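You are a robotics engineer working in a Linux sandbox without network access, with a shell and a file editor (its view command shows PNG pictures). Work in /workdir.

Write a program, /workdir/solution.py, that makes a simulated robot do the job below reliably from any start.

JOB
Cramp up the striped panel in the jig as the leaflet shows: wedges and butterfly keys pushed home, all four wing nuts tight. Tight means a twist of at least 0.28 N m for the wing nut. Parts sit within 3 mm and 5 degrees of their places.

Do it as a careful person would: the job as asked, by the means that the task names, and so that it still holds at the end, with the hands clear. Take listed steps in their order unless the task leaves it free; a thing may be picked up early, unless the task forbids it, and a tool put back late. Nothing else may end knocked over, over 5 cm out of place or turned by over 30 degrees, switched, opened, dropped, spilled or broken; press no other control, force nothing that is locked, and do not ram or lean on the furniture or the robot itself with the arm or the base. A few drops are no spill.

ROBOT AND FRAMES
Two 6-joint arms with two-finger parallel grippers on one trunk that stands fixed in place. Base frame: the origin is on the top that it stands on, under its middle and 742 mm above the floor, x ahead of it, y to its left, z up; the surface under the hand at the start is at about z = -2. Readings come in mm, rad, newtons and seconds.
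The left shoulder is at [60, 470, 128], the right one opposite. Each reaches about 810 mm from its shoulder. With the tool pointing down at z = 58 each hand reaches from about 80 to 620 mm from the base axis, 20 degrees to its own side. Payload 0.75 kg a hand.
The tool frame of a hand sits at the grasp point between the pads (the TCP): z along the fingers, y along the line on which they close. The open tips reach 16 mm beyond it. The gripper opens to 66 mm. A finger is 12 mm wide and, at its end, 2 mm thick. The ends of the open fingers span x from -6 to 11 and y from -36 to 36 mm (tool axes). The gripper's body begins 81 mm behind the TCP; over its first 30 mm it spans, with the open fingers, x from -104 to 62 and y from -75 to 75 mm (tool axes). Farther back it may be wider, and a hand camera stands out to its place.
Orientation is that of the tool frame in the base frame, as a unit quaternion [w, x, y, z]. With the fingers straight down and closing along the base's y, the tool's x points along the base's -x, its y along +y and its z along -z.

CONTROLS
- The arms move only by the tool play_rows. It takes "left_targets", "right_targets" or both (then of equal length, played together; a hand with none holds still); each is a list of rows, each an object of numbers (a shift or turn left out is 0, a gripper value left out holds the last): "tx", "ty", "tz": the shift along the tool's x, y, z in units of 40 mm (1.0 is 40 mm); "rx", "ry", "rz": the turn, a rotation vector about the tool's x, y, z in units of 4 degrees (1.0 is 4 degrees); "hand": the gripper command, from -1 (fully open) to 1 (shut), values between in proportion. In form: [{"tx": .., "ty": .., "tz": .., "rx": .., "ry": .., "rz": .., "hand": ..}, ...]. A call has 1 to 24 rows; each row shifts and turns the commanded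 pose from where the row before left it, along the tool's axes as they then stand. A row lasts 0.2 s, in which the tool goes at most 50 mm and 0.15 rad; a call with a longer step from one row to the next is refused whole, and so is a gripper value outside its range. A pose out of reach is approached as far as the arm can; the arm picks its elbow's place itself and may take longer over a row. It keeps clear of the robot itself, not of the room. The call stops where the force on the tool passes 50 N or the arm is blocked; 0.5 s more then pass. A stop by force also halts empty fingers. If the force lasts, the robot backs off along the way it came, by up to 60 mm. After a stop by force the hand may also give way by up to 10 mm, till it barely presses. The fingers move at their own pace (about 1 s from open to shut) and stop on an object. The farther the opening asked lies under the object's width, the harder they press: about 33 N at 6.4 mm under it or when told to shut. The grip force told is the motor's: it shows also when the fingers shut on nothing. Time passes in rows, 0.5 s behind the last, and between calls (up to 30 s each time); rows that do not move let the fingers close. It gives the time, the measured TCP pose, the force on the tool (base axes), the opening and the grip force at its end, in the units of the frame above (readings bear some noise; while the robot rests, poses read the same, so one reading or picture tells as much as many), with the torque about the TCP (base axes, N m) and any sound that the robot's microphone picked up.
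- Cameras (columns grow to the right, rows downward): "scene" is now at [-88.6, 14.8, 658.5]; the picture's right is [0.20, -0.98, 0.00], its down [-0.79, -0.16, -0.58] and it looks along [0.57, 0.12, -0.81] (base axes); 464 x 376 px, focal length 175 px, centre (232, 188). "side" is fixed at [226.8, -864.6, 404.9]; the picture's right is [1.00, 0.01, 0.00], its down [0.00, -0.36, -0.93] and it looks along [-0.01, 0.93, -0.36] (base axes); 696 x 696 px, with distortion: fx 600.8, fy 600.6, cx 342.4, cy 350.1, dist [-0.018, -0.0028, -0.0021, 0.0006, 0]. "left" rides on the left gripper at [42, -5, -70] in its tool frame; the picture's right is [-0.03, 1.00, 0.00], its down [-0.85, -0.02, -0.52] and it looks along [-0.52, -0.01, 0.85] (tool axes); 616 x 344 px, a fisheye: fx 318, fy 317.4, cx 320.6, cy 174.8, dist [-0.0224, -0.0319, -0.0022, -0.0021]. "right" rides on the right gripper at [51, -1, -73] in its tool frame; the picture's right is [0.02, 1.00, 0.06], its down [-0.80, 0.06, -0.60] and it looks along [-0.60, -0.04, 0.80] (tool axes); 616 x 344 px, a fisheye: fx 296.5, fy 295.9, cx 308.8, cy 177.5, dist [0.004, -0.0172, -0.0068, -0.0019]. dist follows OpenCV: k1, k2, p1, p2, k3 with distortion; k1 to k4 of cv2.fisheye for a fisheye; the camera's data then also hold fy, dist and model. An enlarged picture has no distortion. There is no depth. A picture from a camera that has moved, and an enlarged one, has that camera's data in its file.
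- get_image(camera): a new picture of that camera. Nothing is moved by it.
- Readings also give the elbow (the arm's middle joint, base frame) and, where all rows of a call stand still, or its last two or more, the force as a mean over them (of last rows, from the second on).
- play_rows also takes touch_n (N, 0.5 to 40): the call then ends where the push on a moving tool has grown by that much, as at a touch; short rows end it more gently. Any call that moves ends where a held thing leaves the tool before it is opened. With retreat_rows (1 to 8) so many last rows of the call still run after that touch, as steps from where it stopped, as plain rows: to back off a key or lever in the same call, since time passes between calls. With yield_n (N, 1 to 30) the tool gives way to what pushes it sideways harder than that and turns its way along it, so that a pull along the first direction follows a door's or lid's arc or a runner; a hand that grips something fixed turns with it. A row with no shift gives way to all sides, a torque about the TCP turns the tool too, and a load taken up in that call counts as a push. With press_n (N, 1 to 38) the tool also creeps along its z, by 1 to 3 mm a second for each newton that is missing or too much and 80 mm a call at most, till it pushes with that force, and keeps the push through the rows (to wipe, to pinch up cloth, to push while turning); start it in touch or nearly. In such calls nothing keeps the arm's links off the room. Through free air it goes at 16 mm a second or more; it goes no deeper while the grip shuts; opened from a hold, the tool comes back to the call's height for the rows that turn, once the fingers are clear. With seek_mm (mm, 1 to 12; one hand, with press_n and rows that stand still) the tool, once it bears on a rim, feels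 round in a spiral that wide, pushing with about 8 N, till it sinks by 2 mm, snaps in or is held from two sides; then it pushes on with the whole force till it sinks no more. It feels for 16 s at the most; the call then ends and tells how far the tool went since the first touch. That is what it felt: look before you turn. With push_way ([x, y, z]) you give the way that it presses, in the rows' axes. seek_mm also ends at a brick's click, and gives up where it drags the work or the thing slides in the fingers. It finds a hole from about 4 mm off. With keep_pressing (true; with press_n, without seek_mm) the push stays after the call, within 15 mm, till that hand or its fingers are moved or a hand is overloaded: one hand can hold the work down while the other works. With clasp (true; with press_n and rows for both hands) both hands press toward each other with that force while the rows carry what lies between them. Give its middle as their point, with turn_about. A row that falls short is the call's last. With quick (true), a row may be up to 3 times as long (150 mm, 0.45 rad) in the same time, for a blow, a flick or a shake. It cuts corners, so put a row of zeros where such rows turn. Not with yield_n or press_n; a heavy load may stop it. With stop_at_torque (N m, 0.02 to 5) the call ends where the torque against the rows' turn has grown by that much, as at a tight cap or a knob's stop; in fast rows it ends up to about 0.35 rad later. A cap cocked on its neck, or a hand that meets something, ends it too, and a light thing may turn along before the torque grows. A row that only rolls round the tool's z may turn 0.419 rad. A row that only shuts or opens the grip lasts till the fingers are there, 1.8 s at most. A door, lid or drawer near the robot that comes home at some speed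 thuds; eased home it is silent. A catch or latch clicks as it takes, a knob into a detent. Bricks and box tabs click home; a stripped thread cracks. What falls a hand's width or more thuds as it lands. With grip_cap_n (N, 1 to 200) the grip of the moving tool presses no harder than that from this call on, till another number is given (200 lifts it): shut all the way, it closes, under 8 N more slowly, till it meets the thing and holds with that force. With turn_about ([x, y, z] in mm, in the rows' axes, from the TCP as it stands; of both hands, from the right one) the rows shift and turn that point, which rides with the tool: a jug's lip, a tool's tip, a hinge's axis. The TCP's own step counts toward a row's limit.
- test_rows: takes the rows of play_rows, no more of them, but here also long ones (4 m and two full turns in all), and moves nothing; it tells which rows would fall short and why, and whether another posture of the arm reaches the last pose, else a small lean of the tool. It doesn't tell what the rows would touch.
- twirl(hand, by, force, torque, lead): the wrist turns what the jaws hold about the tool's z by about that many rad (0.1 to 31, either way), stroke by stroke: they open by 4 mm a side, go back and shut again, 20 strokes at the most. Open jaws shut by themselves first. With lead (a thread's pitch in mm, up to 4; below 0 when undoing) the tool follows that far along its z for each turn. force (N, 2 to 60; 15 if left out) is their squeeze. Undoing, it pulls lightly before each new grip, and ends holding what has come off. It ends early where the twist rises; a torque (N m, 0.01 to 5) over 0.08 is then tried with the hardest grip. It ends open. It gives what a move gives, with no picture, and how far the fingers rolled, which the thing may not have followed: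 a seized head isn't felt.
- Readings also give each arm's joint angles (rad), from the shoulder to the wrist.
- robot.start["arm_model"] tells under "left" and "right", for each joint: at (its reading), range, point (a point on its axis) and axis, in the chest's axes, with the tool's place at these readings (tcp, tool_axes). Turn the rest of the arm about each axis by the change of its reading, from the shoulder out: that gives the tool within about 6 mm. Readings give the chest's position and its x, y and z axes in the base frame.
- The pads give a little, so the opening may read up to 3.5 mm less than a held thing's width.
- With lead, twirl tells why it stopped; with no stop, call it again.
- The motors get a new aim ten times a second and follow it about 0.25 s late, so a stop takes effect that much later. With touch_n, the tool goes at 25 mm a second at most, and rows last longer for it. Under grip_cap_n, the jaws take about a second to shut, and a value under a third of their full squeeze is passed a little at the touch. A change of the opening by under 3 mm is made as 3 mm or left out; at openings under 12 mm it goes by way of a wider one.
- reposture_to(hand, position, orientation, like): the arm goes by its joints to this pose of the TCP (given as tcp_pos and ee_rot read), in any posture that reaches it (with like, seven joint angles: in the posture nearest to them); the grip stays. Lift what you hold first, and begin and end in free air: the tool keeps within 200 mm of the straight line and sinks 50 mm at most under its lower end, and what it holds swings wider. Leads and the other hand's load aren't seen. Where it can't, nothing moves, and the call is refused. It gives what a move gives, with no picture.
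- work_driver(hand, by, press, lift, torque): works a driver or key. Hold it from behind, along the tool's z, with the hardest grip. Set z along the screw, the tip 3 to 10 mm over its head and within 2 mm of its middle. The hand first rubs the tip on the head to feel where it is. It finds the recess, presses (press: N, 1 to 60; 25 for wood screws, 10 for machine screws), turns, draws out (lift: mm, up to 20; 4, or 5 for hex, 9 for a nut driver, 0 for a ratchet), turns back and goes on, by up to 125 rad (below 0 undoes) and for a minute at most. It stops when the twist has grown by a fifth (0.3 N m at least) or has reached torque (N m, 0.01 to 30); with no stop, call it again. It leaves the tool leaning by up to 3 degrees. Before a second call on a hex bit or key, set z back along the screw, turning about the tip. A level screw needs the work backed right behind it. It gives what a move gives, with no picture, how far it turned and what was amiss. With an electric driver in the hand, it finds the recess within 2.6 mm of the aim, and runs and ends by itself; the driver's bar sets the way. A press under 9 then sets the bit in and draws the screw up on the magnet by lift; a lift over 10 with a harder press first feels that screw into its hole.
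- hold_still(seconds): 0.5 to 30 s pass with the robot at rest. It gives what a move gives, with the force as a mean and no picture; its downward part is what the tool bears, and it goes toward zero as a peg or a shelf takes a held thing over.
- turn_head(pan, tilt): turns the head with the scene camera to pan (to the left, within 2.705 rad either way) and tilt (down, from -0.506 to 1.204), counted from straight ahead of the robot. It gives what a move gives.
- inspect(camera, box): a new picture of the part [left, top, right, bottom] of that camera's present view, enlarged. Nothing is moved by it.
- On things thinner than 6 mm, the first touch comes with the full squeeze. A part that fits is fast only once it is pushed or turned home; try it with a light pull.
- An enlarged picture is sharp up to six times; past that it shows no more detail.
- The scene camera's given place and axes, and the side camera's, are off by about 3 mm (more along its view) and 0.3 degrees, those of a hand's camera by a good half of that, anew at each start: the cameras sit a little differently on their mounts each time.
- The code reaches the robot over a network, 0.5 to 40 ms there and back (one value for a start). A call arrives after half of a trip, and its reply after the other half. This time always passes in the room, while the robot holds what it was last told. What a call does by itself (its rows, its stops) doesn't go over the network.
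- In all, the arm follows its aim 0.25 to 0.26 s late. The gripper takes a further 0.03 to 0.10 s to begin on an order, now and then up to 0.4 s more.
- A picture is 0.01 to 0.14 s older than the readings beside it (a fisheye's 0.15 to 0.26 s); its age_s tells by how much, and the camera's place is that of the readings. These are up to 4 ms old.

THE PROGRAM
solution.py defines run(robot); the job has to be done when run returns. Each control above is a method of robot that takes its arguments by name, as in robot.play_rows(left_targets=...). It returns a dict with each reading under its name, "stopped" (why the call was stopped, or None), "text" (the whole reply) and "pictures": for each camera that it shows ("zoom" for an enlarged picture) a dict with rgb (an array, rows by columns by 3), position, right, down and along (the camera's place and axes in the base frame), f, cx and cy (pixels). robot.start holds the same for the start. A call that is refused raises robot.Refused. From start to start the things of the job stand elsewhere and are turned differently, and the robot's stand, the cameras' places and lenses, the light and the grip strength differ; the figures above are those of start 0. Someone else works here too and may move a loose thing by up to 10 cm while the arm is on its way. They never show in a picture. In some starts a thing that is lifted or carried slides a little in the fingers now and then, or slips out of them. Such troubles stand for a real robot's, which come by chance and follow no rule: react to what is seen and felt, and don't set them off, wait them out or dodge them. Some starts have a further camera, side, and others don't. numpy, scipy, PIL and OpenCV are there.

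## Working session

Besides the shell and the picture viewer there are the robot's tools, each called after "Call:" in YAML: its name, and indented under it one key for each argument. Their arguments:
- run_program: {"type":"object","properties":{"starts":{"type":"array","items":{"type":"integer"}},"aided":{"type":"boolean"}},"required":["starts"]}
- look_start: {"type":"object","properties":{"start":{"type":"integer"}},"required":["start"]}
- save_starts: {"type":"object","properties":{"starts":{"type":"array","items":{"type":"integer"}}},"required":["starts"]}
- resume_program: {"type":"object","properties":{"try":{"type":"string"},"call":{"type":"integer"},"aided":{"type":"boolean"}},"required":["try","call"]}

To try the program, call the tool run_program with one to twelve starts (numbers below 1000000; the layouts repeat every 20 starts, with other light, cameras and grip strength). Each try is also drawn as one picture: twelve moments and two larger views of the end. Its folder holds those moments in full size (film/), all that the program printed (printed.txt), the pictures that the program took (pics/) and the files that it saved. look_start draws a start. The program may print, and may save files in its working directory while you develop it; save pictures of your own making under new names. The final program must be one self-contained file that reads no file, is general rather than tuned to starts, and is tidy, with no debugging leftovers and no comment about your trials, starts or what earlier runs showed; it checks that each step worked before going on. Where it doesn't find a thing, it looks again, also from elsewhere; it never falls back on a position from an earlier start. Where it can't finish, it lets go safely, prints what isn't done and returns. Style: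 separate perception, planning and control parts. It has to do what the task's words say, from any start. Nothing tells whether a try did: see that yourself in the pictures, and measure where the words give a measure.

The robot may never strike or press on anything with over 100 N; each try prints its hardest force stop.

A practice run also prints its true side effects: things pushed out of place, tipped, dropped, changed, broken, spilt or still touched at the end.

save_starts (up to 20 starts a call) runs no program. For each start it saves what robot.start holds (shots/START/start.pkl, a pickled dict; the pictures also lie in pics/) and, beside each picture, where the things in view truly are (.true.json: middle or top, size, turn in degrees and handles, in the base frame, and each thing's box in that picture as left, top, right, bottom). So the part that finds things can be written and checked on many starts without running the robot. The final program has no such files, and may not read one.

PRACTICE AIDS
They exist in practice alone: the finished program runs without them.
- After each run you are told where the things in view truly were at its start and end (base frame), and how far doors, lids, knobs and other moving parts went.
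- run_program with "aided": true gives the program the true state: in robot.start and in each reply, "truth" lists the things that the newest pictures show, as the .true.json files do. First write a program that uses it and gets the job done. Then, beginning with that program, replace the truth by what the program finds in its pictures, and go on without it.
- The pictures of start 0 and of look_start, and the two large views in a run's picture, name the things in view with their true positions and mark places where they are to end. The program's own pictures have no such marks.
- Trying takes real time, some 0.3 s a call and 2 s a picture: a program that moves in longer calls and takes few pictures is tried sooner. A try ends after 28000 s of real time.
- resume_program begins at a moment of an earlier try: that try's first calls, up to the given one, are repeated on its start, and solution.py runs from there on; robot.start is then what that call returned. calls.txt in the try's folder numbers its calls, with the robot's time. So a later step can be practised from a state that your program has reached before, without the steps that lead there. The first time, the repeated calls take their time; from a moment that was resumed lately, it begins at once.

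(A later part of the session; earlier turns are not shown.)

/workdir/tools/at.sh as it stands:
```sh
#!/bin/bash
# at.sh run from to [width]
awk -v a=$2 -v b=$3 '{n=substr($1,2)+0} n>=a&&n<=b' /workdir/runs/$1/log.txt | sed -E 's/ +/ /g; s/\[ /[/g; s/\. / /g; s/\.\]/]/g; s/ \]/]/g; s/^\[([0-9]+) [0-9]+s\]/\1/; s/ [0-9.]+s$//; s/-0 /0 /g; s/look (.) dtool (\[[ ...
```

```bash
cd /workdir && cat src/g_plan.py
```

```text
from f_eyes import *
# ======================================================================================
# PLANNING: grips, hand-overs and ways through the air
# ======================================================================================

DOWN = np.diag([-1.0, 1.0, -1.0, 1.0])
ROLL_RANGE, FORK_PLAY = 2.75, 25 * DEG


def pointing(at, tilt=0.0):
    """The tool with its fingertips at a pose's origin, pointing down its z and closing along its y."""
    return at @ pose(5 * abs(np.sin(tilt)) * Z, Y * tilt) @ DOWN @ pose(-FINGERTIP)


def parking(arm):
    x, y, _ = arm.kinematics.shoulder
    return flat(x + 260, y - 25, 290) @ DOWN


class Grip:
    """A way to hold a thing: the tool's pose in the thing's axes."""

    def __init__(self, at, tilt, width, cost=0.0):
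        self.tool, self.width, self.cost = pointing(at, tilt), width, cost
        self.lifts = abs(at[0, 3]) < 70


def grips_of(thing, by_the_ends=False):
    if thing.fallen:
        return grips_of_fallen(thing)
    scale, across, along = thing.scale, (0, np.pi), (np.pi / 2, -np.pi / 2)
    pinches = {  # turns, width, height of the fingertips, cost
        "key": [(across, 38, 13, 0), (along, 18, 13, 6)],
        "wedge": [(along, 30, 54, 0)],
        "bar": [(across, 28, 9, 0), (across, 28, 15, 3)],
        "washer": [(np.arange(12) * np.pi / 6, 24, height, cost) for height, cost in ((-1.5, 0), (0.3, 3))],
        "nut": [(along, 39, 5, 0), (across, 16, 3, 12)],
    }.get(thing.kind, [(across, STAVE_WIDTH, 7, 0), (across, STAVE_WIDTH, 11.5, 4)])
    end = thing.size[0] / scale / 2 - 14
    offsets = [0] if not thing.long else [end, -end] if by_the_ends else [0, 42, -42]
    return [Grip(flat(offset * scale, 0, height * scale, yaw), tilt * DEG, width * scale, cost + 8 * bool(offset))
            for yaws, width, height, cost in pinches for yaw in yaws for offset in offsets
            for tilt in (0, 6, -6, 12, -12, 18, -18, 25, -25, 32, -32, 40, -40)]


def grips_of_fallen(thing):
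    """Grips across whatever is level of a thing that lies on its side or head, with the hand leaning either way."""
    grips, corners = [], thing.corners
    near_top = apply(thing.pose, Z * max(0.64 * thing.size[2], thing.size[2] - 13))
    axes = thing.pose[:3, :3].T[[1, 2] if thing.long else [0] if thing.kind == "nut" else [0, 1]]
    for axis in np.vstack([axes, -axes]):
        closing = unit(axis * (1, 1, 0))
        sides = (corners - near_top) @ closing
        if abs(axis[2]) < 0.72 and np.ptp(sides) < 56:
            x, y, _ = near_top + closing * (sides.min() + sides.max()) / 2
            at = flat(x, y, max(corners[:, 2].min() + 0.5, corners[:, 2].max() - 13), np.arctan2(-closing[0], closing[1]))
            grips += [Grip(inv(thing.pose) @ at, tilt * DEG, np.ptp(sides), 40 * axis[2] ** 2) for tilt in range(-48, 49, 4)]
    return grips


def better_side(thing):
    """The direction of a fallen thing that is to be up as it is let go again; None if it can be taken as it lies."""
    if thing.kind == "wedge":
        return np.sign(thing.up[0]) * X + Y if abs(thing.up[0]) > 0.8 else None
    if thing.fallen:
        return X if thing.up[2] < -0.8 else rot(unit(np.cross(Z, thing.up)) * SAFE_LEAN[thing.kind]) @ Z


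def likenesses(thing, at):
    """The poses in which a thing does as well as in this one."""
    count = {"dark stave": 1, "washer": 12, "nut": 12}.get(thing.kind, 2)
    return [at @ flat(0, 0, 0, 2 * np.pi * k / count) for k in range(count)]


class Planner:
    """Keeps the hands and what they hold within reach and clear of the scene."""

    def __init__(self, scene, arms):
        self.scene, self.arms = scene, arms
        self.failures = []

    @staticmethod
    def hand_points(arm, gap):
        points = [finger.shape.points[::9] + Y * side * gap / 2 for side, finger in zip((1, -1), arm.fingers)]
        return np.vstack(points + [arm.tool.shape.points])

    def clearance(self, points, but=(), table=True):
        """For each point, about how far it is from the nearest thing (30 mm at the most)."""
        room = np.minimum(30.0, points[:, 2] - self.scene.TABLE if table else np.full(len(points), 30.0))
        for thing in [*self.scene.things, *self.scene.fixtures, self.scene.guard]:
            if thing not in but:
                corners = apply(thing.pose, thing.shape.hull.corners)
                near = np.flatnonzero(((points > corners.min(0) - 30) & (points < corners.max(0) + 30)).all(1))
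                if len(near):
                    room[near] = np.minimum(room[near], thing.shape.clearance(apply(inv(thing.pose), points[near])))
        return room

    def elbow_room(self, arm, joints):
        wall = self.scene.wall.pose
        return (wall[:3, 3] - arm.kinematics.heel(joints)) @ wall[:3, 1] - 42

    def strain(self, arm, joints):
        """How awkward a posture near the table is; infinite out of reach or against the robot itself."""
        kinematics = arm.kinematics
        bend = joints[2] - kinematics.crank
        wrist = kinematics.wrist(joints)
        room = min(np.hypot(*(wrist - kinematics.shoulder)[:2]) - 175, np.hypot(*wrist[:2]) - 130)
        if (bend < 0.42 or room < 0 or joints[4] < 0.35 or self.elbow_room(arm, joints) < 15
                or (joints < kinematics.low + 0.25).any() or (joints > kinematics.high - 0.25).any()):
            return np.inf
        return (max(0.0, 1.0 - bend) / 0.22) ** 2 + (max(0.0, 20 - room) / 12) ** 2

    def within_reach(self, arm, tool):
        """The posture for a pose in the air, moved out or leant about the fingertips as far as the arm needs."""
        tip = apply(tool, FINGERTIP)
        hinge = unit(np.cross(tip - arm.kinematics.shoulder, Z))
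        for _ in range(20):
            if self.elbow_room(arm, arm.calibration.joints(tool)) > 0:
                break
            tool = shifted(tool, 5 * np.cross(Z, hinge))
        for lean in np.arange(0, 50 * DEG, 2 * DEG):
            joints = arm.calibration.joints(swung(tool, tip, hinge * lean))
            if joints[2] - arm.kinematics.crank > 0.36:
                return joints
        raise Trouble(f"a place is out of the {arm.side} arm's reach")

    def strains(self, arm, tools, weight=1.0):
        """What many poses that lie close together cost in strain and in the hand's lean."""
        joints = arm.kinematics.joints(tools[0])
        error = arm.kinematics.tool(joints) @ inv(arm.calibration.tool(joints))
        leans = np.arccos(-np.array(tools)[:, 2, 2].clip(-1, 1)) / DEG
        return np.array([weight * self.strain(arm, arm.kinematics.joints(shifted(error @ tool, 12 * Z)))
                         if lean < 55 else np.inf for tool, lean in zip(tools, leans)]) + leans ** 2 / 200

    def crowding(self, arm, tool, gap, but):
        """What it costs that the hand comes near other things; infinite if it touches."""
        points = self.hand_points(arm, gap)
        behind, points = FINGERTIP[2] - points[:, 2], apply(tool, points)
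        over_table = np.where(behind > 30, points[:, 2] - self.scene.TABLE, 30)
        room = (np.minimum(self.clearance(points, but, table=False), over_table) - 0.08 * behind).min()
        return np.inf if room < -3 else (max(0.0, 6 - room) / 3) ** 2 + 15 * max(0.0, -room)

    def opening(self, arm, thing, at, grip):
        """(cost, gap) with which the fingers best come down round a thing at a pose."""
        if apply(at @ grip.tool, [FINGERTIP - 5 * X, FINGERTIP + 5 * X])[:, 2].min() < self.scene.TABLE - 0.7:
            return np.inf, 0.0
        return min((cost + self.crowding(arm, at @ grip.tool, gap, [thing]), gap)
                   for cost, gap in ((0, min(66.0, grip.width + 13)), (2, grip.width + 7)))

    def mishap(self, tool):
        """What it costs that grips near this pose have failed."""
        return sum(8 * np.exp(-np.sum((difference(tool, failure) / np.repeat([30, 0.3], 3)) ** 2))
                   for failure in self.failures)

    def hops(self, grips, start, ends):
        """The ways (cost, arm, grip, end) to carry a thing from one pose to one of some others."""
        found = []
        for arm in self.arms if grips else []:
            first = self.strains(arm, [start @ grip.tool for grip in grips])
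            pairs = [(cost + grip.cost, grip, end) for cost, grip in zip(first, grips) if cost < np.inf for end in ends]
            tools = [end @ grip.tool for _, grip, end in pairs]
            for (cost, grip, end), tool, last in zip(pairs, tools, self.strains(arm, tools, 2.5) if tools else []):
                if last < np.inf:
                    looking_away = 1 + tool[:3, 0] @ np.tanh((self.scene.jig.place - tool[:3, 3]) / 150 * (1, 1, 0))
                    found.append((cost + last + 0.7 * looking_away, arm, grip, end))
        return sorted(found, key=lambda hop: hop[0])

    def best_hop(self, thing, start, ends, grips=None):
        best, crowded = (np.inf, None, None, None), {}
        for cost, arm, grip, end in self.hops(grips or grips_of(thing), start, ends):
            if cost >= best[0]:
                break
            if (arm, grip) not in crowded:
                crowded[arm, grip] = self.opening(arm, thing, start, grip)[0] + self.mishap(start @ grip.tool)
            cost += crowded[arm, grip]
            if cost < best[0]:
                cost += self.crowding(arm, shifted(end @ grip.tool, 12 * Z), grip.width + 4, [thing])
            if cost < best[0]:
                best = (cost, arm, grip, end)
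        return best

    def resting_places(self, thing, middle=(140, 0)):
        """Free places on the table, the roomiest first, round a point that is between the arms if none is given."""
        found = []
        square = yaw_of(self.scene.jig.pose)
        yaws = ([square + np.pi / 2, yaw_of(thing.pose)] if thing.long else
                square + np.arange(1 if thing.kind == "washer" else 4) * np.pi / 4)
        for x, y, yaw in itertools.product(range(-48, 61, 12), range(-60, 61, 20), yaws):
            at = flat(middle[0] + x, middle[1] + y, self.scene.TABLE, yaw)
            room = self.clearance(apply(at, thing.shape.points[::8]), [thing], table=False).min()
            if room > 8:
                found.append((room - abs(y) / 20 - abs(x) / 10, at))
        return [at for _, at in sorted(found, key=lambda place: -place[0])[:24]]

    def places_nearby(self, thing):
        """Free places that a long thing can be dragged to."""
        places = [shifted(thing.pose, far * rot(way * np.pi / 4 * Z)[0]) for far in (22, 45) for way in range(8)]
        return [at for at in places if self.clearance(apply(at, thing.shape.points[::8]), [thing], table=False).min() > 1]

    def ways_to_lie(self, thing, up, middle=(140, 0)):
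        """Poses with that direction of a thing up, turned all ways, at the best resting place."""
        return [thing.lying(place @ flat(0, 0, 0, yaw), up) for place in self.resting_places(thing, middle)[:1]
                for yaw in np.arange(0, 2 * np.pi, np.pi if thing.long else np.pi / 6)]

    def stops(self, thing):
        """Where a thing may be left on its way: (poses that are alike, grips, the cost that makes it worth a thought)."""
        if thing.fallen:
            return [([place], None, 6) for place in self.ways_to_lie(thing, thing.up)]
        rests = [likenesses(thing, place)[::6 if thing.kind == "nut" else 1] for place in self.resting_places(thing)]
        drags = self.places_nearby(thing) if thing.long else []
        return ([(places, None, 6) for places in rests[:4]]
                + [([place], grips_of(thing, by_the_ends=True), 15) for place in drags]
                + [(places, None, 25) for places in rests[4:]])

    def next_hop(self, thing, goal):
        """(arm, grip, end, last): to the goal, or to where a thing gets on its foot or another grip takes over."""
        goals, last = likenesses(thing, goal), True
        if (up := better_side(thing)) is not None:
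            goals, last = self.ways_to_lie(thing, up) + self.ways_to_lie(thing, up, thing.middle), False
        cost, *hop = self.best_hop(thing, thing.pose, goals)
        for places, grips, worth in self.stops(thing) if cost > 6 else []:
            if cost <= worth:
                break
            to_there, *first = self.best_hop(thing, thing.pose, places, grips)
            if to_there + 5 < cost:
                onward = self.best_hop(thing, places[0], goals)[0]
                if grips:
                    onward = min(onward, 20 + self.best_hop(thing, places[0], places)[0])
                if 5 + to_there + onward < cost:
                    cost, hop, last = 5 + to_there + onward, first, False
        if cost == np.inf:
            raise Trouble(f"no hand can get at the {thing.kind}")
        return (*hop, last)

    def handiest(self, things, goal):
        """One that has fallen on the jig, else the easiest to pick up; of dark staves, one that lies the right way round."""
        jig = self.scene.jig
        return min(things, key=lambda thing: self.best_hop(thing, thing.pose, [thing.pose])[0]
                   - 100 * (jig.shape.hull.outside(apply(inv(jig.pose), thing.middle)) < 0)
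                   + (thing.kind == "dark stave") * angle(thing.pose[:3, 0], goal[:3, 0]))

    def place_to_leave(self, arm):
        """A pose on the table for the held thing."""
        thing, side = arm.held, arm.kinematics.shoulder[1]
        up = min(RESTS[thing.kind] + [Z, -X, -Y], key=lambda up: thing.local[2, :3] @ unit(up))
        ends = [end for middle in ((140, 0), (270, 0.65 * side), (380, 0.65 * side), (270, side), (380, side))
                for end in self.ways_to_lie(thing, up, middle)]
        grip = inv(thing.local)
        costs = [self.strains(arm, [end @ grip])[0] + self.crowding(arm, end @ grip, arm.gap + 7, [thing])
                 + np.linalg.norm(end[:3, 3] - thing.place) / 100 for end in ends]
        if min(costs, default=np.inf) == np.inf:
            raise Trouble(f"there is no place to put the {thing.kind}")
        return ends[np.argmin(costs)]

    def before_turn(self, arm, at, turn):
        """The pose, turned about its z, from which the held thing is best turned clockwise so far."""
        yaws, grip = np.arange(-60, 61, 7.5) * DEG, inv(arm.held.local)
        costs = np.abs(yaws)
        for share in (0.5, 0, -0.5):
            tools = [at @ flat(0, 0, 0, yaw + share * turn) @ grip for yaw in yaws]
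            crowdings = [self.crowding(arm, shifted(tool, 12 * Z), arm.gap, [arm.held]) for tool in tools]
            costs += np.minimum(self.strains(arm, tools), 99) + np.minimum(crowdings, 99)
        return at @ flat(0, 0, 0, yaws[costs.argmin()] + turn / 2)

    def best_tool(self, at, gap, but=()):
        """The best (arm, pose) for an empty hand that has its fingertips at a pose and closes along its y."""
        best = (np.inf, None, None)
        tilts = np.repeat([0, 10, -10, 20, -20, 30, -30], 2)
        tools = [pointing(at @ flat(0, 0, 0, np.pi * k), tilt * DEG) for k, tilt in enumerate(tilts)]
        for arm in self.arms:
            costs = self.strains(arm, tools) + tilts ** 2 / 200 + [
                np.linalg.norm(difference(arm.tool.pose, tool) / np.repeat([150, 3], 3)) for tool in tools]
            for k in np.argsort(costs):
                if costs[k] < best[0] and (cost := costs[k] + self.crowding(arm, tools[k], gap, but)) < best[0]:
                    best = (cost, arm, tools[k])
        if best[1] is None:
            raise Trouble("no hand can get there")
        return best[1:]

    def lookout(self, at):
        """An (arm, pose) with the open fingertips at a pose, or else turned or higher up, from where it can look down."""
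        for height, yaw in itertools.product((0, 40), (0, np.pi / 2)):
            with contextlib.suppress(Trouble):
                return self.best_tool(at @ flat(0, 0, height, yaw), 66)
        raise Trouble("no hand can have a look")

    def fork(self, nut, arms=None):
        """The (arm, pose) with the fingers just behind a nut's wings and the wrist wound back."""
        choices, wings = [], apply(nut.pose, 14 * nut.scale * Z)
        for arm, lean in itertools.product(arms or self.arms, range(0, 22, 3)):
            hinge = unit(np.cross(wings - arm.kinematics.shoulder, Z))
            tools = [swung(pointing(flat(*wings - 8 * Z, yaw_of(nut.pose) + yaw + FORK_PLAY)), wings, hinge * lean * DEG)
                     for yaw in (-np.pi / 4, 3 * np.pi / 4)]
            joints, tool = min(((arm.calibration.joints(tool), tool) for tool in tools),
                               key=lambda choice: (choice[0][5] + ROLL_RANGE) % (2 * np.pi))
            choices.append((self.strain(arm, np.r_[joints[:5], 0]) + (lean / 8) ** 2 - 0.1 * joints[2], arm, tool))
        cost, arm, tool = min(choices, key=lambda choice: choice[0])
        if cost == np.inf:
            raise Trouble("no hand can turn a nut")
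        return arm, tool

    def room_along(self, arm, postures, gap):
        """The least clearance on a way, not counting what is near at its very ends."""
        points = self.hand_points(arm, gap)
        if arm.held:
            points = np.vstack([points, apply(arm.held.local, arm.held.shape.points[::9])])
        joints = [postures[0]] + [joints for a, b in itertools.pairwise(postures) for joints in arm.line(a, b, 0.4)]
        swept = np.array([apply(arm.calibration.tool(posture), points) for posture in joints])
        room = self.clearance(swept.reshape(-1, 3), [arm.held]).reshape(len(swept), -1).min(1)
        aside = np.minimum(*(np.linalg.norm((swept - swept[k])[..., :2], axis=-1).max(1) for k in (0, -1)))
        return min(np.where(aside < 12, 30.0, room + (25 - 0.4 * aside).clip(0)).min(),
                   25 + 2 * min(self.elbow_room(arm, posture) for posture in joints[1:]))

    def way(self, arm, tool, gap):
        """Postures that take the tool to a pose: up, over and down, no higher than is needed."""
        start, end, best = arm.tool.pose, self.within_reach(arm, tool), (-np.inf, None)
        shoulder = arm.kinematics.shoulder
        for turn_aside in (False, True):
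            for height in (0, 90, 120, 150, 175, 200, 240):
                up, down = ([self.within_reach(arm, shifted(at, Z * (height - at[2, 3])))] if height > at[2, 3] + 3 else []
                            for at in (start, tool))
                postures = up + down + [end]
                if turn_aside:
                    middle = arm.kinematics.joints(flat(shoulder[0] + 270, 0.75 * shoulder[1], max(height, 150)) @ DOWN)
                    postures = up + [np.r_[middle[:5], roll] for roll in (arm.joints[5], end[5])] + down + [end]
                room = self.room_along(arm, [arm.joints] + postures, gap)
                if room > 22:
                    return postures
                best = max(best, (room, postures), key=lambda way: way[0])
        if best[0] < 6:
            raise Trouble(f"the {arm.side} arm has no clear way")
        return best[1]
```

Call:
run_program:
  starts: [161,163,166]

```text
start 161: the program ran to its end; ended at 1095 s after 741 calls; force stops 0; side effects: none; picture: runs/045_start161/film.png
truly, at the start (base frame, mm): dark stave middle [122.0, 174.0, 0.0], turned -90.0 degrees; light stave middle [411.0, 310.0, 0.0], turned -91.0 degrees; dark stave middle [274.0, 276.0, 0.0], turned -68.0 degrees; butterfly key middle [476.0, 26.0, 2.0], turned -87.0 degrees; butterfly key middle [453.0, 123.0, 2.0], turned -104.0 degrees; butterfly key middle [551.0, 273.0, 2.0], turned -116.0 degrees; butterfly key middle [494.0, 281.0, 2.0], turned -90.0 degrees; clamping bar middle [355.0, -298.0, 2.0], turned -7.0 degrees; clamping bar middle [365.0, -397.0, 2.0], turned -8.0 degrees; red wedge middle [448.0, -522.0, 35.0], turned 75.0 degrees; red wedge middle [431.0, -584.0, 35.0], turned 75.0 degrees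; thick washer middle [341.0, -494.0, 10.0], turned 62.0 degrees; thick washer middle [325.0, -556.0, 10.0], turned 72.0 degrees; thick washer middle [394.0, -508.0, 10.0], turned 66.0 degrees; thick washer middle [378.0, -570.0, 10.0], turned 74.0 degrees; wing nut middle [225.0, -470.0, 10.0], turned 138.0 degrees
truly, at the end (base frame, mm): dark stave middle [278.0, -98.0, 32.0], turned -92.0 degrees; light stave middle [327.0, -100.0, 32.0], turned -92.0 degrees; dark stave middle [376.0, -102.0, 32.0], turned 88.0 degrees; butterfly key middle [305.0, -38.0, 45.0], turned -92.0 degrees; butterfly key middle [349.0, -162.0, 43.0], turned 88.0 degrees; butterfly key middle [302.0, -120.0, 43.0], turned -92.0 degrees; butterfly key middle [353.0, -80.0, 43.0], turned 88.0 degrees; clamping bar middle [322.0, -207.0, 53.0], turned -2.0 degrees; clamping bar middle [331.0, 4.0, 53.0], turned -2.0 degrees; red wedge middle [247.0, -144.0, 43.0], turned 88.0 degrees; red wedge middle [250.0, -53.0, 43.0], turned 88.0 degrees; thick washer middle [424.0, -210.0, 66.0], turned 76.0 degrees; thick washer middle [223.0, -203.0, 66.0], turned -129.0 degrees; thick washer middle [431.0, 1.0, 66.0], turned 168.0 degrees; thick washer middle [231.0, 9.0, 66.0], turned -49.0 degrees; wing nut middle [223.0, -203.0, 84.0], turned 128.0 degrees
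DONE 741 1232

start 163: the program ran to its end; ended at 717 s after 436 calls; force stops 0; side effects: none; picture: runs/045_start163/film.png
truly, at the start (base frame, mm): dark stave middle [154.0, 161.0, 10.0], turned -93.0 degrees; light stave middle [289.0, 321.0, 10.0], turned -76.0 degrees; dark stave middle [446.0, 258.0, 10.0], turned -102.0 degrees; butterfly key middle [486.0, 56.0, 12.0], turned -50.0 degrees; butterfly key middle [494.0, 130.0, 12.0], turned -80.0 degrees; butterfly key middle [593.0, 264.0, 12.0], turned -69.0 degrees; butterfly key middle [567.0, 174.0, 12.0], turned -88.0 degrees; clamping bar middle [412.0, -287.0, 12.0], turned 0.0 degrees; clamping bar middle [325.0, -370.0, 12.0], turned 7.0 degrees; red wedge middle [458.0, -481.0, 46.0], turned 84.0 degrees; red wedge middle [451.0, -548.0, 46.0], turned 84.0 degrees; thick washer middle [343.0, -469.0, 21.0], turned 77.0 degrees; thick washer middle [336.0, -536.0, 21.0], turned 75.0 degrees; thick washer middle [400.0, -476.0, 21.0], turned -89.0 degrees; thick washer middle [393.0, -542.0, 21.0], turned -77.0 degrees; wing nut middle [223.0, -478.0, 20.0], turned -49.0 degrees
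truly, at the end (base frame, mm): dark stave middle [272.0, -79.0, 43.0], turned -94.0 degrees; light stave middle [323.0, -82.0, 43.0], turned -94.0 degrees; dark stave middle [375.0, -85.0, 43.0], turned 86.0 degrees; butterfly key middle [486.0, 56.0, 12.0], turned -50.0 degrees; butterfly key middle [494.0, 130.0, 12.0], turned -80.0 degrees; butterfly key middle [593.0, 264.0, 12.0], turned -69.0 degrees; butterfly key middle [567.0, 174.0, 12.0], turned -88.0 degrees; clamping bar middle [412.0, -287.0, 12.0], turned 0.0 degrees; clamping bar middle [325.0, -370.0, 12.0], turned 7.0 degrees; red wedge middle [458.0, -481.0, 46.0], turned 84.0 degrees; red wedge middle [451.0, -548.0, 46.0], turned 84.0 degrees; thick washer middle [343.0, -469.0, 21.0], turned 77.0 degrees; thick washer middle [336.0, -536.0, 21.0], turned 75.0 degrees; thick washer middle [400.0, -476.0, 21.0], turned -89.0 degrees; thick washer middle [393.0, -542.0, 21.0], turned -77.0 degrees; wing nut middle [223.0, -478.0, 20.0], turned -49.0 degrees
TROUBLE 74 no hand can have a look
TROUBLE 74 no hand can have a look
TROUBLE 201 the right arm has no clear way
TROUBLE 245 no hand can have a look
TROUBLE 245 no hand can have a look
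TROUBLE 260 the right arm has no clear way
TROUBLE 279 the right arm has no clear way
TROUBLE 300 no hand can have a look
TROUBLE 300 no hand can have a look
TROUBLE 315 the right arm has no clear way
TROUBLE 359 no hand can have a look
TROUBLE 359 no hand can have a look
TROUBLE 374 the right arm has no clear way
TROUBLE 419 no hand can have a look
TROUBLE 419 no hand can have a look
TROUBLE 434 the right arm has no clear way
FAIL 434 Trouble('the right arm has no clear way')

start 166: the program ran to its end; ended at 1074 s after 734 calls; force stops 0; side effects: none; picture: runs/045_start166/film.png
truly, at the start (base frame, mm): dark stave middle [257.0, 272.0, 6.0], turned -123.0 degrees; light stave middle [137.0, 262.0, 6.0], turned -103.0 degrees; dark stave middle [392.0, 283.0, 6.0], turned -112.0 degrees; butterfly key middle [542.0, 144.0, 8.0], turned -57.0 degrees; butterfly key middle [556.0, 218.0, 8.0], turned -115.0 degrees; butterfly key middle [559.0, 265.0, 8.0], turned -83.0 degrees; butterfly key middle [515.0, 323.0, 8.0], turned -68.0 degrees; clamping bar middle [276.0, -269.0, 8.0], turned -8.0 degrees; clamping bar middle [373.0, -352.0, 8.0], turned -9.0 degrees; red wedge middle [455.0, -429.0, 41.0], turned -83.0 degrees; red wedge middle [462.0, -494.0, 41.0], turned 96.0 degrees; thick washer middle [345.0, -442.0, 17.0], turned 80.0 degrees; thick washer middle [352.0, -506.0, 17.0], turned 104.0 degrees; thick washer middle [399.0, -436.0, 17.0], turned -89.0 degrees; thick washer middle [407.0, -500.0, 17.0], turned -89.0 degrees; wing nut middle [223.0, -454.0, 17.0], turned -56.0 degrees
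truly, at the end (base frame, mm): dark stave middle [271.0, -70.0, 38.0], turned -90.0 degrees; light stave middle [321.0, -70.0, 38.0], turned 90.0 degrees; dark stave middle [370.0, -70.0, 38.0], turned 90.0 degrees; butterfly key middle [296.0, -91.0, 50.0], turned -90.0 degrees; butterfly key middle [296.0, -8.0, 50.0], turned -90.0 degrees; butterfly key middle [345.0, -132.0, 50.0], turned 90.0 degrees; butterfly key middle [345.0, -49.0, 50.0], turned -90.0 degrees; clamping bar middle [319.0, -178.0, 59.0], turned -180.0 degrees; clamping bar middle [320.0, 37.0, 59.0], turned 0.0 degrees; red wedge middle [241.0, -25.0, 50.0], turned -90.0 degrees; red wedge middle [241.0, -117.0, 50.0], turned 90.0 degrees; thick washer middle [220.0, -177.0, 73.0], turned 16.0 degrees; thick washer middle [421.0, -177.0, 73.0], turned -20.0 degrees; thick washer middle [219.0, 36.0, 73.0], turned 54.0 degrees; thick washer middle [421.0, 36.0, 73.0], turned -171.0 degrees; wing nut middle [219.0, -177.0, 91.0], turned 121.0 degrees
DONE 734 1184
```

```bash
cd /workdir && cat src/e_survey.py
```

```text
from d_fit import *
# ======================================================================================
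# PERCEPTION: finding the things on the table
# ======================================================================================


class Overhead:
    """A view redrawn from straight above at some height, with colours relative to the ground's."""

    def __init__(self, view, middle, half, step=3.0):
        self.view, self.step = view, step
        xs, ys = (np.arange(-h, h + step / 2, step) for h in np.broadcast_to(half, 2))
        self.places = middle + np.stack(np.meshgrid(xs, ys, [0.0], indexing="ij"), -1)[:, :, 0]
        self.pixels = view.project(self.places)
        self.free = view.shows(self.pixels)
        self.tones = np.log(sample(view.soft, self.pixels) + 4)
        warmth = self.warmth
        self.tones -= np.median(self.tones[warmth <= np.percentile(warmth, 60)], axis=0)

    @property
    def warmth(self):
        return self.tones[..., 0] - self.tones[..., 2]

    def likeness(self, kind):
        """How much each place looks like a thing of that kind (0 to 1)."""
        red, green, blue = np.moveaxis(self.tones, -1, 0)
        value = {"key": np.minimum(np.minimum(-blue / 0.6, (0.45 - red) / 0.3), (red - blue) / 0.22),
                 "leaflet": np.minimum((blue + 0.15) / 0.25, red / 0.7),
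                 "washer": np.minimum(np.minimum((red - blue) / 0.2, (blue + 0.5) / 0.2), (0.9 - red + blue) / 0.4),
                 "wedge": (red - green - 0.55) / 0.3,
                 "nut": (green - blue - 0.5) / 0.5}.get(kind, (red - blue) / 0.45)
        return (value.clip(0, 1) * self.free).astype(np.float32)

    def edginess(self):
        """How strong an edge each place has close by (0 to 1)."""
        view = self.view
        contrast = np.sqrt(((view.gx ** 2 + view.gy ** 2) / (view.soft + 15) ** 2).mean(2)) * (view.distances.min(0) == 0)
        reach = round(2.5 * view.f / np.linalg.norm(self.places.mean((0, 1)) - view.camera.place))
        contrast = cv2.dilate(contrast, np.ones((2 * reach + 1,) * 2, np.uint8))
        return (sample(contrast, self.pixels) / 0.05 - 0.3).clip(0, 1) * self.free

    def exclude(self, things, margin=3):
        hidden = self.view.hidden(self.places.reshape(-1, 3), things).reshape(self.free.shape)
        self.free &= ~ndimage.binary_dilation(hidden, iterations=round(margin / self.step))

    def largest(self, mask):
        """The corners of the hull of a mask's largest patch."""
        labels, _ = ndimage.label(ndimage.binary_opening(mask, iterations=2))
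        if not labels.any():
            return None
        places = self.places[labels == np.bincount(labels[labels > 0]).argmax()]
        return places[ConvexHull(places[:, :2]).vertices]

    def left_edge(self):
        """A level pose on the table's left edge, with x along it."""
        table = ndimage.binary_opening(self.free & (self.warmth < 0.15), iterations=2)
        edge = np.array([places[row][-1] for places, row in zip(self.places, table) if places[0, 0] > 200 and row.any()])
        slope, y, *_ = theilslopes(edge[:, 1], edge[:, 0], method="joint")
        return flat(0, y, 0, np.arctan(slope))

    def table(self):
        """The room over the table."""
        return Convex(prism(self.largest(self.free & (self.warmth < 0.15))[:, :2], -999, 999))

    def blobs(self, likeness, size, count):
        """Level poses at which an oblong of that size stands out."""
        half, rim = np.asarray(size[:2]) / 2, 12.0
        steps = np.arange(-(n := int((np.hypot(*half) + rim) / self.step) + 1), n + 1) * self.step
        grid = np.stack(np.meshgrid(steps, steps, indexing="ij"), -1)
        yaws, scores = np.arange(0, np.pi, 8.0 / half.max()), []
        for yaw in yaws:
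            beyond = (np.abs(grid @ rot(Z * yaw)[:2, :2]) - half).max(-1)
            inside, around = beyond <= 0, (beyond > 0.4 * rim) & (beyond < rim)
            scores.append(cv2.filter2D(likeness, -1, inside / inside.sum() - 0.7 * around / around.sum()))
        best, which, found = np.max(scores, 0), np.argmax(scores, 0), []
        while len(found) < count and best.max() > 0.1:
            at = np.unravel_index(best.argmax(), best.shape)
            found.append(flat(*self.places[at], yaws[which[at]]))
            best[(np.abs(apply(inv(found[-1]), self.places)[..., :2]) < 1.2 * half).all(-1)] = 0
        return found


def best_fit(views, choices, doubt, others, guesses=3):
    """Fits each of the things chosen; gives (support, thing) of the one that fits best."""
    results = [(Fit(views, [thing], {thing: doubt}, others, spacing=3).solve(guesses, 600).support(), thing)
               for thing in choices]
    return max(((share * count / (count + 8), thing) for (share, count), thing in results),
               key=lambda result: result[0], default=(0.0, None))


class Scene:
    """What is known of the things. Their sizes share one scale, which the jig gives.

    In the scene's own axes the table's top lies at TABLE. How high the robot truly stands
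    against it is found by the hand cameras, and goes into each arm's Calibration.
    """

    TABLE = -2.0
    MIDDLE, HALF = np.array([360.0, 0.0, 0.0]), (400, 720)

    def __init__(self, view, shoulders):
        self.scale, self.things, self.lost, self.last_seen = 1.0, [], [], {}
        self.fixtures = [Frame(shape=Shape(trunk_pieces(shoulders), spacing=50))]
        self.guard = Frame(shape=Shape(guard_pieces(shoulders), spacing=500))
        self.table = Overhead(view, self.MIDDLE, self.HALF).table()
        self.jig = self._find_jig(view)
        self.things.append(self.jig)
        self.find(view, STAVES, 3)
        self._find_leaflet(view)
        self.wall = Frame(self.overhead(view, 0).left_edge() @ pose(WALL_GAP * Y),
                          shape=Shape([[box(-600, 1200, 0, 400, -100, 900)]], spacing=500))
        self.fixtures.append(self.wall)

    def of(self, *kinds):
        return [thing for thing in self.things if thing.kind in kinds]

    def lose(self, thing):
        thing.attach(None)
        self.things.remove(thing)
        self.lost.append(thing)
        self.last_seen[thing.kind] = thing.middle

    def lacks(self, kind):
        return len(self.of(kind)) < PARTS[kind]

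    def overhead(self, view, height, but=None, middle=MIDDLE, half=HALF):
        """The table from above, without the fixtures and these things, or else all that are known."""
        overhead = Overhead(view, np.r_[middle[:2], self.TABLE + height], half)
        overhead.free &= self.table.outside(overhead.places) < -8
        overhead.exclude(self.fixtures + (self.things if but is None else but))
        return overhead

    def ground(self, places):
        """The height of whatever is uppermost at these places."""
        heights = self.TABLE + np.arange(0, 100, 0.5)
        columns = places[:, None] * (1, 1, 0) + heights[:, None] * Z
        filled = np.zeros(columns.shape[:2], bool)
        for thing in self.things:
            points = apply(inv(thing.pose), columns)
            near = np.linalg.norm(points - thing.shape.hull.middle, axis=-1) < thing.shape.hull.radius
            filled[near] |= thing.shape.holds(points[near])
        return np.where(filled, heights + 0.25, self.TABLE).max(1)

    def _find_jig(self, view):
        eye, overhead = view.camera.place, self.overhead(view, 15)
        for guess in (1.0, 1.06, 0.94):
            for at in overhead.blobs(overhead.likeness("jig"), Thing("jig", 1.0).size * guess, 2):
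                at = shifted(at, -15 * Z)
                at = pose(eye + (at[:3, 3] - eye) / guess, at[:3, :3])
                choices = []
                for yaw in (0, np.pi):
                    jig = Thing("jig", 1.0, at @ flat(0, 0, 0, yaw))
                    ray = np.r_[apply(inv(jig.pose), eye), 0, 0, 0]
                    doubt = np.diag(np.square([10, 10, 0, 0, 0, 0.05])) + np.outer(ray, ray) * 0.03 ** 2
                    choices.append(best_fit([view], [jig], doubt, [], guesses=6))
                support, jig = max(choices, key=lambda choice: choice[0])
                if support > 0.55:
                    self.scale = float((eye[2] - self.TABLE) / (eye[2] - jig.place[2]))
                    return Thing("jig", self.scale, pose(eye + (jig.place - eye) * self.scale, jig.pose[:3, :3]))
        raise Trouble("the jig is not to be seen")

    def _find_leaflet(self, view):
        """The leaflet leans back from its foot, the longest edge of it that faces the camera."""
        overhead = self.overhead(view, 0)
        corners = overhead.largest(ndimage.binary_closing(overhead.likeness("leaflet") > 0.7, iterations=2))
        if corners is not None:
            edges = np.roll(corners, -1, 0) - corners
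            foot = np.argmax(np.cross(edges, Z) @ (view.camera.place - corners.mean(0)))
            back = unit(np.cross(Z, edges[foot]))
            at = pose(corners[foot], np.c_[back, np.cross(Z, back), Z])
            behind, aside, _ = apply(inv(at), corners).T
            pieces = leaflet_pieces(aside[behind < 50].min(), aside[behind < 50].max())
            self.fixtures.append(Frame(at, shape=Shape(pieces, spacing=50)))

    def find(self, view, kinds, count, ground=0.0):
        """Adds things of these kinds, which stand at that height over the table, till there are so many."""
        if len(self.of(*kinds)) >= count:
            return
        size = Thing(kinds[0], self.scale).size
        height = min(size[2] * 0.7, 8 if kinds[0] == "tray" else 20)
        small = size.max() < 60
        yaws = np.arange(4) * np.pi / 4 if small else (0, np.pi)
        doubt = [5, 5, 0, 0, 0, 0.25] if small else [6, 6, 0.3, 0, 0, 0.04]
        overhead = self.overhead(view, ground + height)
        while len(self.of(*kinds)) < count:
            best, found = {"tray": 0.4, "nut": 0.5}.get(kinds[0], 0.55), None
            for at in overhead.blobs(overhead.likeness(kinds[0]), size, 8):
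                choices = [Thing(kind, self.scale, at @ flat(0, 0, -height, yaw)) for kind in kinds for yaw in yaws]
                support, thing = best_fit([view], choices, doubt, self.things)
                disproved = any(np.linalg.norm(thing.middle - lost.middle) < 15 for lost in self.lost)
                if support > best and self.has_room(thing) and self.is_borne(thing) and not disproved:
                    best, found = support, thing
                if best > 0.62:
                    break
            if found is None:
                return
            self.things.append(found)
            overhead.exclude([found])

    def strays(self, view, kind, count, middle=MIDDLE, half=HALF):
        """Things of a kind, lying anyhow, that may explain new edges or colours; the likeliest first."""
        rest, eye, model = view.without(self.things), view.camera.place, Thing(kind, self.scale)
        overhead = self.overhead(rest, 10, [self.guard], middle, half)
        overhead.exclude(self.fixtures, 15)
        if model.long:
            size, doubt = model.size + 14, [10, 10, 5, 0.15, 0.1, 0.08]
            turns = [pose(turn=Y * pitch) @ flat(0, 0, 0, yaw) for pitch in (0, 0.35, -0.35) for yaw in (0, np.pi)]
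        else:
            size, doubt = [model.size.max()] * 2, [6, 6, 0, 0, 0, 0.2]
            turns = [flat(0, 0, 0, yaw * np.pi / 6) for yaw in range(1 if kind == "washer" else 12)]
        spots, found = overhead.blobs(overhead.edginess(), size, count), []
        if not model.long:
            bare = self.overhead(view, model.size.min() / 2, None, middle, half)
            spots += bare.blobs(bare.likeness(kind), model.size, 2)
        for at in spots:
            rise = (eye - at[:3, 3]) / (eye[2] - at[2, 3])
            ray = at[:3, 3] + np.outer(np.arange(100, -12, -2), rise)
            ground, choices = self.ground(ray), []
            for up, turn in itertools.product(RESTS[kind], turns):
                under = np.maximum(ground, self.TABLE + abs(turn[2, 0]) * model.size[0] / 2)
                meets = np.argmax(ray[:, 2] - under < np.ptp(model.shape.hull.corners @ unit(up)) / 2)
                foot = flat(*ray[meets, :2], under[meets], yaw_of(at) - turn[0, 2] * rise @ at[:3, 1]) @ turn
                thing = Thing(kind, self.scale, model.lying(foot, up))
                choices.append(best_fit([rest], [thing], spread(thing.pose, foot, doubt), self.things, 2))
            found.append(max(choices, key=lambda choice: choice[0]))
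        found = [thing for _, thing in sorted(found, key=lambda choice: -choice[0])]
        return [thing for k, thing in enumerate(found)
                if all(np.linalg.norm(thing.middle - better.middle) > 3 for better in found[:k])]

    def leads(self, view, kind):
        """(spot, likely poses) for a missing part: where the view hints at it, where it was last, and all round."""
        lost = [thing for thing in self.lost if thing.kind == kind]
        leads = [(thing.middle, [thing.pose]) for thing in self.strays(view, kind, 6)[:4]]
        leads[1:1] = [(thing.middle, [shifted(thing.pose, -fall * Z) for fall in range(0, 45, 7)]) for thing in lost]
        last = self.last_seen.get(kind, self.jig.middle)
        around = [np.array([x, y, 0.0]) for x in (90, 210, 350, 490, 620) for y in range(-560, 561, 140)]
        return leads + [(spot, []) for spot in sorted(around, key=lambda spot: np.linalg.norm(spot - last))[:10]]

    def locate(self, view, thing):
        """Fits a thing that may lie flat or lean on something; gives how well the view bears it out."""
        turns = np.minimum(0.3, 16 / (thing.size.sum() - thing.size))
        for width in (1, 0.5):
            doubt = spread(thing.pose, thing.pose @ pose(thing.shape.hull.middle), width * np.r_[5, 5, 5, turns])
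            leaning, _ = best_fit([view], [thing], doubt, self.things, 6)
        choices = [(leaning - (0.08 if self.is_borne(thing) else 0.2), thing.pose)]
        up = min(RESTS[thing.kind], key=lambda up: angle(up, thing.up))
        thing.pose = swung(thing.pose, thing.middle, tipping(thing.pose[:3, :3] @ up, Z))
        doubt = spread(thing.pose, pose(thing.middle), [2, 2, 3, 0, 0, turns.min() / 2])
        lying, _ = best_fit([view], [thing], doubt, self.things)
        drop = thing.corners[:, 2].min() - np.median(self.ground(thing.corners))
        choices.append((lying * (abs(drop) < 7), shifted(thing.pose, -drop * Z)))
        support, thing.pose = max(choices, key=lambda choice: choice[0])
        return support * self.has_room(thing)

    def is_borne(self, thing):
        """Whether a thing touches the table or other things on all sides of its middle."""
        points = apply(thing.pose, thing.shape.points[::3])
        room = np.min([other.shape.clearance(apply(inv(other.pose), points)) for other in self.things]
                      + [points[:, 2] - self.TABLE], 0)
        sides = (points - thing.middle) @ turned(0, 0, [(0, 1)], 12).T
        return points[:, 2].min() > self.TABLE - 4 and (sides[room < 3] > -2).any(0).all()

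    def has_room(self, thing):
        points = 0.85 * apply(thing.pose, thing.shape.points[::5]) + 0.15 * thing.middle
        return (all(other.shape.holds(apply(inv(other.pose), points)).mean() < 0.3 for other in self.things + self.fixtures)
                and all(np.linalg.norm(other.middle - thing.middle) > 8 for other in self.things))

    def find_all(self, view, unsure=()):
        """Looks for all that is missing, and for those of the unsure things that aren't where they were."""
        for thing in unsure:
            fit = Fit([view], [thing], {thing: [2, 2, 1, 0, 0, 0.02]}, self.things, spacing=3).solve(2, 600)
            share, count = fit.support()
            fit.undo()
            if count > 20 and share < 0.3:
                self.lose(thing)
        self.find(view, ["tray"], 1)
        for tray in self.of("tray"):
            for kind, seats in TRAY_SEATS.items():
                for seat in seats:
                    thing = Thing(kind, self.scale, tray.pose @ flat(*np.multiply(seat, self.scale), np.pi / 2))
                    if len(self.of(kind)) < len(seats) and self.has_room(thing):
                        if best_fit([view], [thing], [1, 1, 0.5, 0, 0, 0.02], self.things)[0] > 0.3:
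                            self.things.append(thing)
            self.find(view, ["nut"], 4, tray.place[2] + TRAY_TOP * self.scale - self.TABLE)
        for kinds, count in ((STAVES, 3), (["bar"], 2), (["key"], 4)):
            self.find(view, kinds, count)
```

```bash
cd /workdir && tools/at.sh 045_start163 0 80 170 | grep -v '^ *[0-9]* \(play_rows\|inspect\)' | head -70; echo ...; tools/at.sh 045_start163 190 203 200; ls runs/045_start163/state_*; cat tools/st.py
```

```text
2 gap 66 -> 65.9 0.0 N
4 gap 24 -> 24.5 0.0 N
7 gap 66 -> 65.9 0.1 N
9 gap 24 -> 24.4 0.0 N
37 way l [[284, 16, 125]]
39 l [-3.1 8.2 4.5 -1 0.1 -1] jig 0.72/726
40 SEEK bar [277 13 105] 1 0.13 [285.7 20.1 52.5] [-0.35 0.93 -0.12]
40 way l [[320, 445, 290]]
41 way r [[241, -380, 120], [241, -380, 113]]
43 r [1.7 -7.2 2.1 -0.6 -0.1 2.1] jig 0.00/0
44 SEEK bar [235 -376 97] 1 0.47 [250.9 -375.8 9.9] [0 0 1]
44 way r [[254, -379, 113]]
46 r [-0.3 0.2 1 0.1 0 0] jig 0.56/13
47 SEEK bar [251 -376 95] 1 0.38 [266.9 -374 9.9] [0 0 1]
47 way r [[254, -379, 175], [263, -374, 175], [263, -374, 113]]
50 r [-1.5 0.2 0.9 0 -0.1 -0.1] jig 0.69/278
51 SEEK bar [265 -374 98] 1 0.59 [266.4 -374.6 9.9] [0 0 1]
51 way r [[261, -373, 240], [323, -495, 240], [323, -495, 123]]
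55 r [-1.9 0.3 0 0.2 -0.1 0] jig 0.00/0
56 SEEK bar [325 -494 108] 1 -0.13 [323.9 -488.5 53.5] [0.32 0.88 0.34]
56 way r [[320, -495, 290]]
57 way l [[461, 246, 133]]
59 l [1.6 -0.8 -0.5 0.5 0.3 -0.1] jig 0.00/0
60 SEEK bar [456 247 119] 1 -0.05 [450.5 245.2 50.3] [0.42 0.63 0.65]
60 way l [[320, 445, 290]]
61 way r [[354, -140, 240], [354, -140, 125]]
63 r [1.1 0.8 0.2 -0.2 -0.2 -0.1] jig 0.73/926
64 SEEK bar [352 -141 109] 0 0.0
64 way r [[343, 0, 125]]
67 r [-1.5 -0.2 0.4 -0.2 -0.1 -0] jig 0.74/1295
68 SEEK bar [349 1 109] 0 0.0
68 way r [[206, -140, 166]]
70 r [-0.7 -0.5 0.8 -0.2 0 0] jig 0.71/866
71 SEEK bar [209 -140 149] 0 0.0
71 way r [[206, 0, 125]]
73 r [0 0.1 0.1 -0.2 -0.1 0] jig 0.77/822
74 SEEK bar [212 -1 110] 0 0.0
74 TROUBLE no hand can have a look
74 TROUBLE no hand can have a look
74 way r [[346, -280, 153]]
76 r [-0.7 -0.3 0.4 -0.1 -0.1 0] jig 0.70/900
77 SEEK bar [348 -279 136] 0 0.0
77 way r [[206, -280, 113]]
79 r [0 -0.2 0.2 0 -0.1 0] jig 0.76/762
80 SEEK bar [210 -281 98] 0 0.0
80 way r [[206, -281, 240], [320, -495, 290]]
 File "solution.py", line 2388, in run
 log('ST' + 'EP', k, step.__name__, [(a.kind, (difference(JOB.scene.jig.pose, a.pose)[:2] / JOB.scene.scale).round()) for a in arguments], f'real {time.time() - _T0:.0f}'
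 ~~~~~~~~~~~^^^^^^^^^^^^^^^^^^
 File "solution.py", line 2081, in attempt
 self.fill(seat)
 ~~~~~~~~~^^^^^^
 File "solution.py", line 2139, in fill
 {"wedge": self.drive_in, "key": self.drive_in, "bar": self.slip_on, "washer": self.slip_on,
 ~~~~~~~~~~~~~~~~~~~~~~~~~~~~~~~~~~~~~~~~~~~~~~~~~~~~~~~~~~~~~~~~~~~~~~~~~~~~~~~~~~~~~~~~~~~
 "nut": self.start_nut}.get(seat.kind, self.lay_stave)(seat)
 ~~~~~~~~~~~~~~~~~~~~~~~~~~~~~~~~~~~~~~~~~~~~~~~~~~~~~^^^^^^
 File "solution.py", line 2163, in drive_in
 arm, end = self.bring(seat, seat.pose)
 ~~~~~~~~~~^^^^^^^^^^^^^^^^^
 File "solution.py", line 2145, in bring
 return self.hands.bring(self.planner.handiest(self.loose(seat.kind), goal), goal)
 ~~~~~~~~~~~~~~~~^^^^^^^^^^^^^^^^^^^^^^^^^^^^^^^^^^^^^^^^^^^^^^^^^^^^^^^^^^
 File "solution.py", line 1882, in bring
 self.grasp(arm, thing, grip)
 ~~~~~~~~~~^^^^^^^^^^^^^^^^^^
 File "solution.py", line 1855, in grasp
 self.travel(arm, shifted(thing.pose @ grip.tool, (over + 35) * Z), gap)
 ~~~~~~~~~~~^^^^^^^^^^^^^^^^^^^^^^^^^^^^^^^^^^^^^^^^^^^^^^^^^^^^^^^^^^^^
 File "solution.py", line 1770, in travel
...
192 settle 4 True [-0.4 0.6 1] [0.1 -0.6 -0.2] bend 1.81
193 bear [0.3 4 0] off [1.2 -1.2 0.5] [0.3 0 0.1] F [-7.2 -14.7 3.8] gap 0.0
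194 bear [0 0 0] off [1.2 1.9 0.8] [0.4 -0.2 0] F [6.8 8 -1.4] gap 0.0
195 STEP 5 line_up [('dark stave', array([-52., 0]))] real 307
195 way r [[255, -224, 91]]
197 r [-0.3 0.1 -0.1 0 0.1 0.1] jig 0.71/726
198 settle 1 True [-0.6 0.7 -0.1] [-0.1 0 0.3] bend 1.92
199 bear [0.3 4 0] off [-1.2 -1 0.4] [0.1 0.2 -0.1] F [-7.2 -16.1 4.6] gap 0.0
200 bear [0 0 0] off [0.6 0.4 0.4] [0.1 -0.2 0] F [5 7.3 -2.8] gap 0.0
201 STEP 6 push_home [('wedge', array([-81., 48]))] real 314
201 HOP wedge [443 -547 10] [0 0 1] right cost 0 w 30 leans [0, 4] to [238 -29 19] True
201 TROUBLE the right arm has no clear way
202 way r [[256, -223, 240], [320, -495, 290]]
runs/045_start163/state_00_89.txt
runs/045_start163/state_01_118.txt
runs/045_start163/state_02_151.txt
runs/045_start163/state_03_180.txt
runs/045_start163/state_04_186.txt
runs/045_start163/state_05_195.txt
runs/045_start163/state_06_201.txt
"""offline: from st import *; J=load('033_start100',1)"""
import sys,glob,os,io,zlib,base64,pickle
os.makedirs('/tmp/off',exist_ok=True); os.chdir('/tmp/off'); sys.path.insert(0,'/workdir')
import solution as S
from solution import *
class _B:
    n=0;t=0
S.BOT=_B()
def load(run,k):
    f=glob.glob(f'/workdir/runs/{run}/state_{k:02d}_*')[0]
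    J,_,_=S._U(io.BytesIO(zlib.decompress(base64.b64decode(open(f).read())))).load(); S.JOB=J
    J.scene.guard=Frame(shape=Shape(guard_pieces([a.kinematics.shoulder for a in J.hands.arms]),spacing=500))
    J.planner=J.hands.planner=Planner(J.scene,J.hands.arms); return J
def view(run,n):
    d=[d for d in pickle.load(open(f'/workdir/runs/{run}/data.pkl','rb')) if d[0]=='view' and d[1]==n][0][2]
    im=np.ascontiguousarray(cv2.imread(f'/workdir/runs/{run}/v/{n:04d}.jpg')[...,::-1])
    return View(dict(rgb=im,f=d['f'],cx=d['centre'][0]+.5,cy=d['centre'][1]+.5),Frame(d['cam']))
def panos(run): return [d[1] for d in pickle.load(open(f'/workdir/runs/{run}/data.pkl','rb')) if d[0]=='view' and d[2]['tool'] is None]
_FS=[Shape(finger_pieces(s),spacing=0.7) for s in(1,-1)]
@functools.cache
def _views(run): return {d[1]:d[2] for d in pickle.load(open(f'/workdir/runs/{run}/data.pkl','rb')) if d[0]=='view'}
def handview(run,n):
    d=_views(run)[n]; v=view(run,n); v.covers=[Frame(d['tool']@pose((x,s*(d['gap']/2-.5),.5)),None,f) for s,f in zip((1,-1),_FS) for x in(-.6,.8)]
    return v,[Thing(*t) for t in d['things']],apply(d['tool'],FINGERTIP)
```

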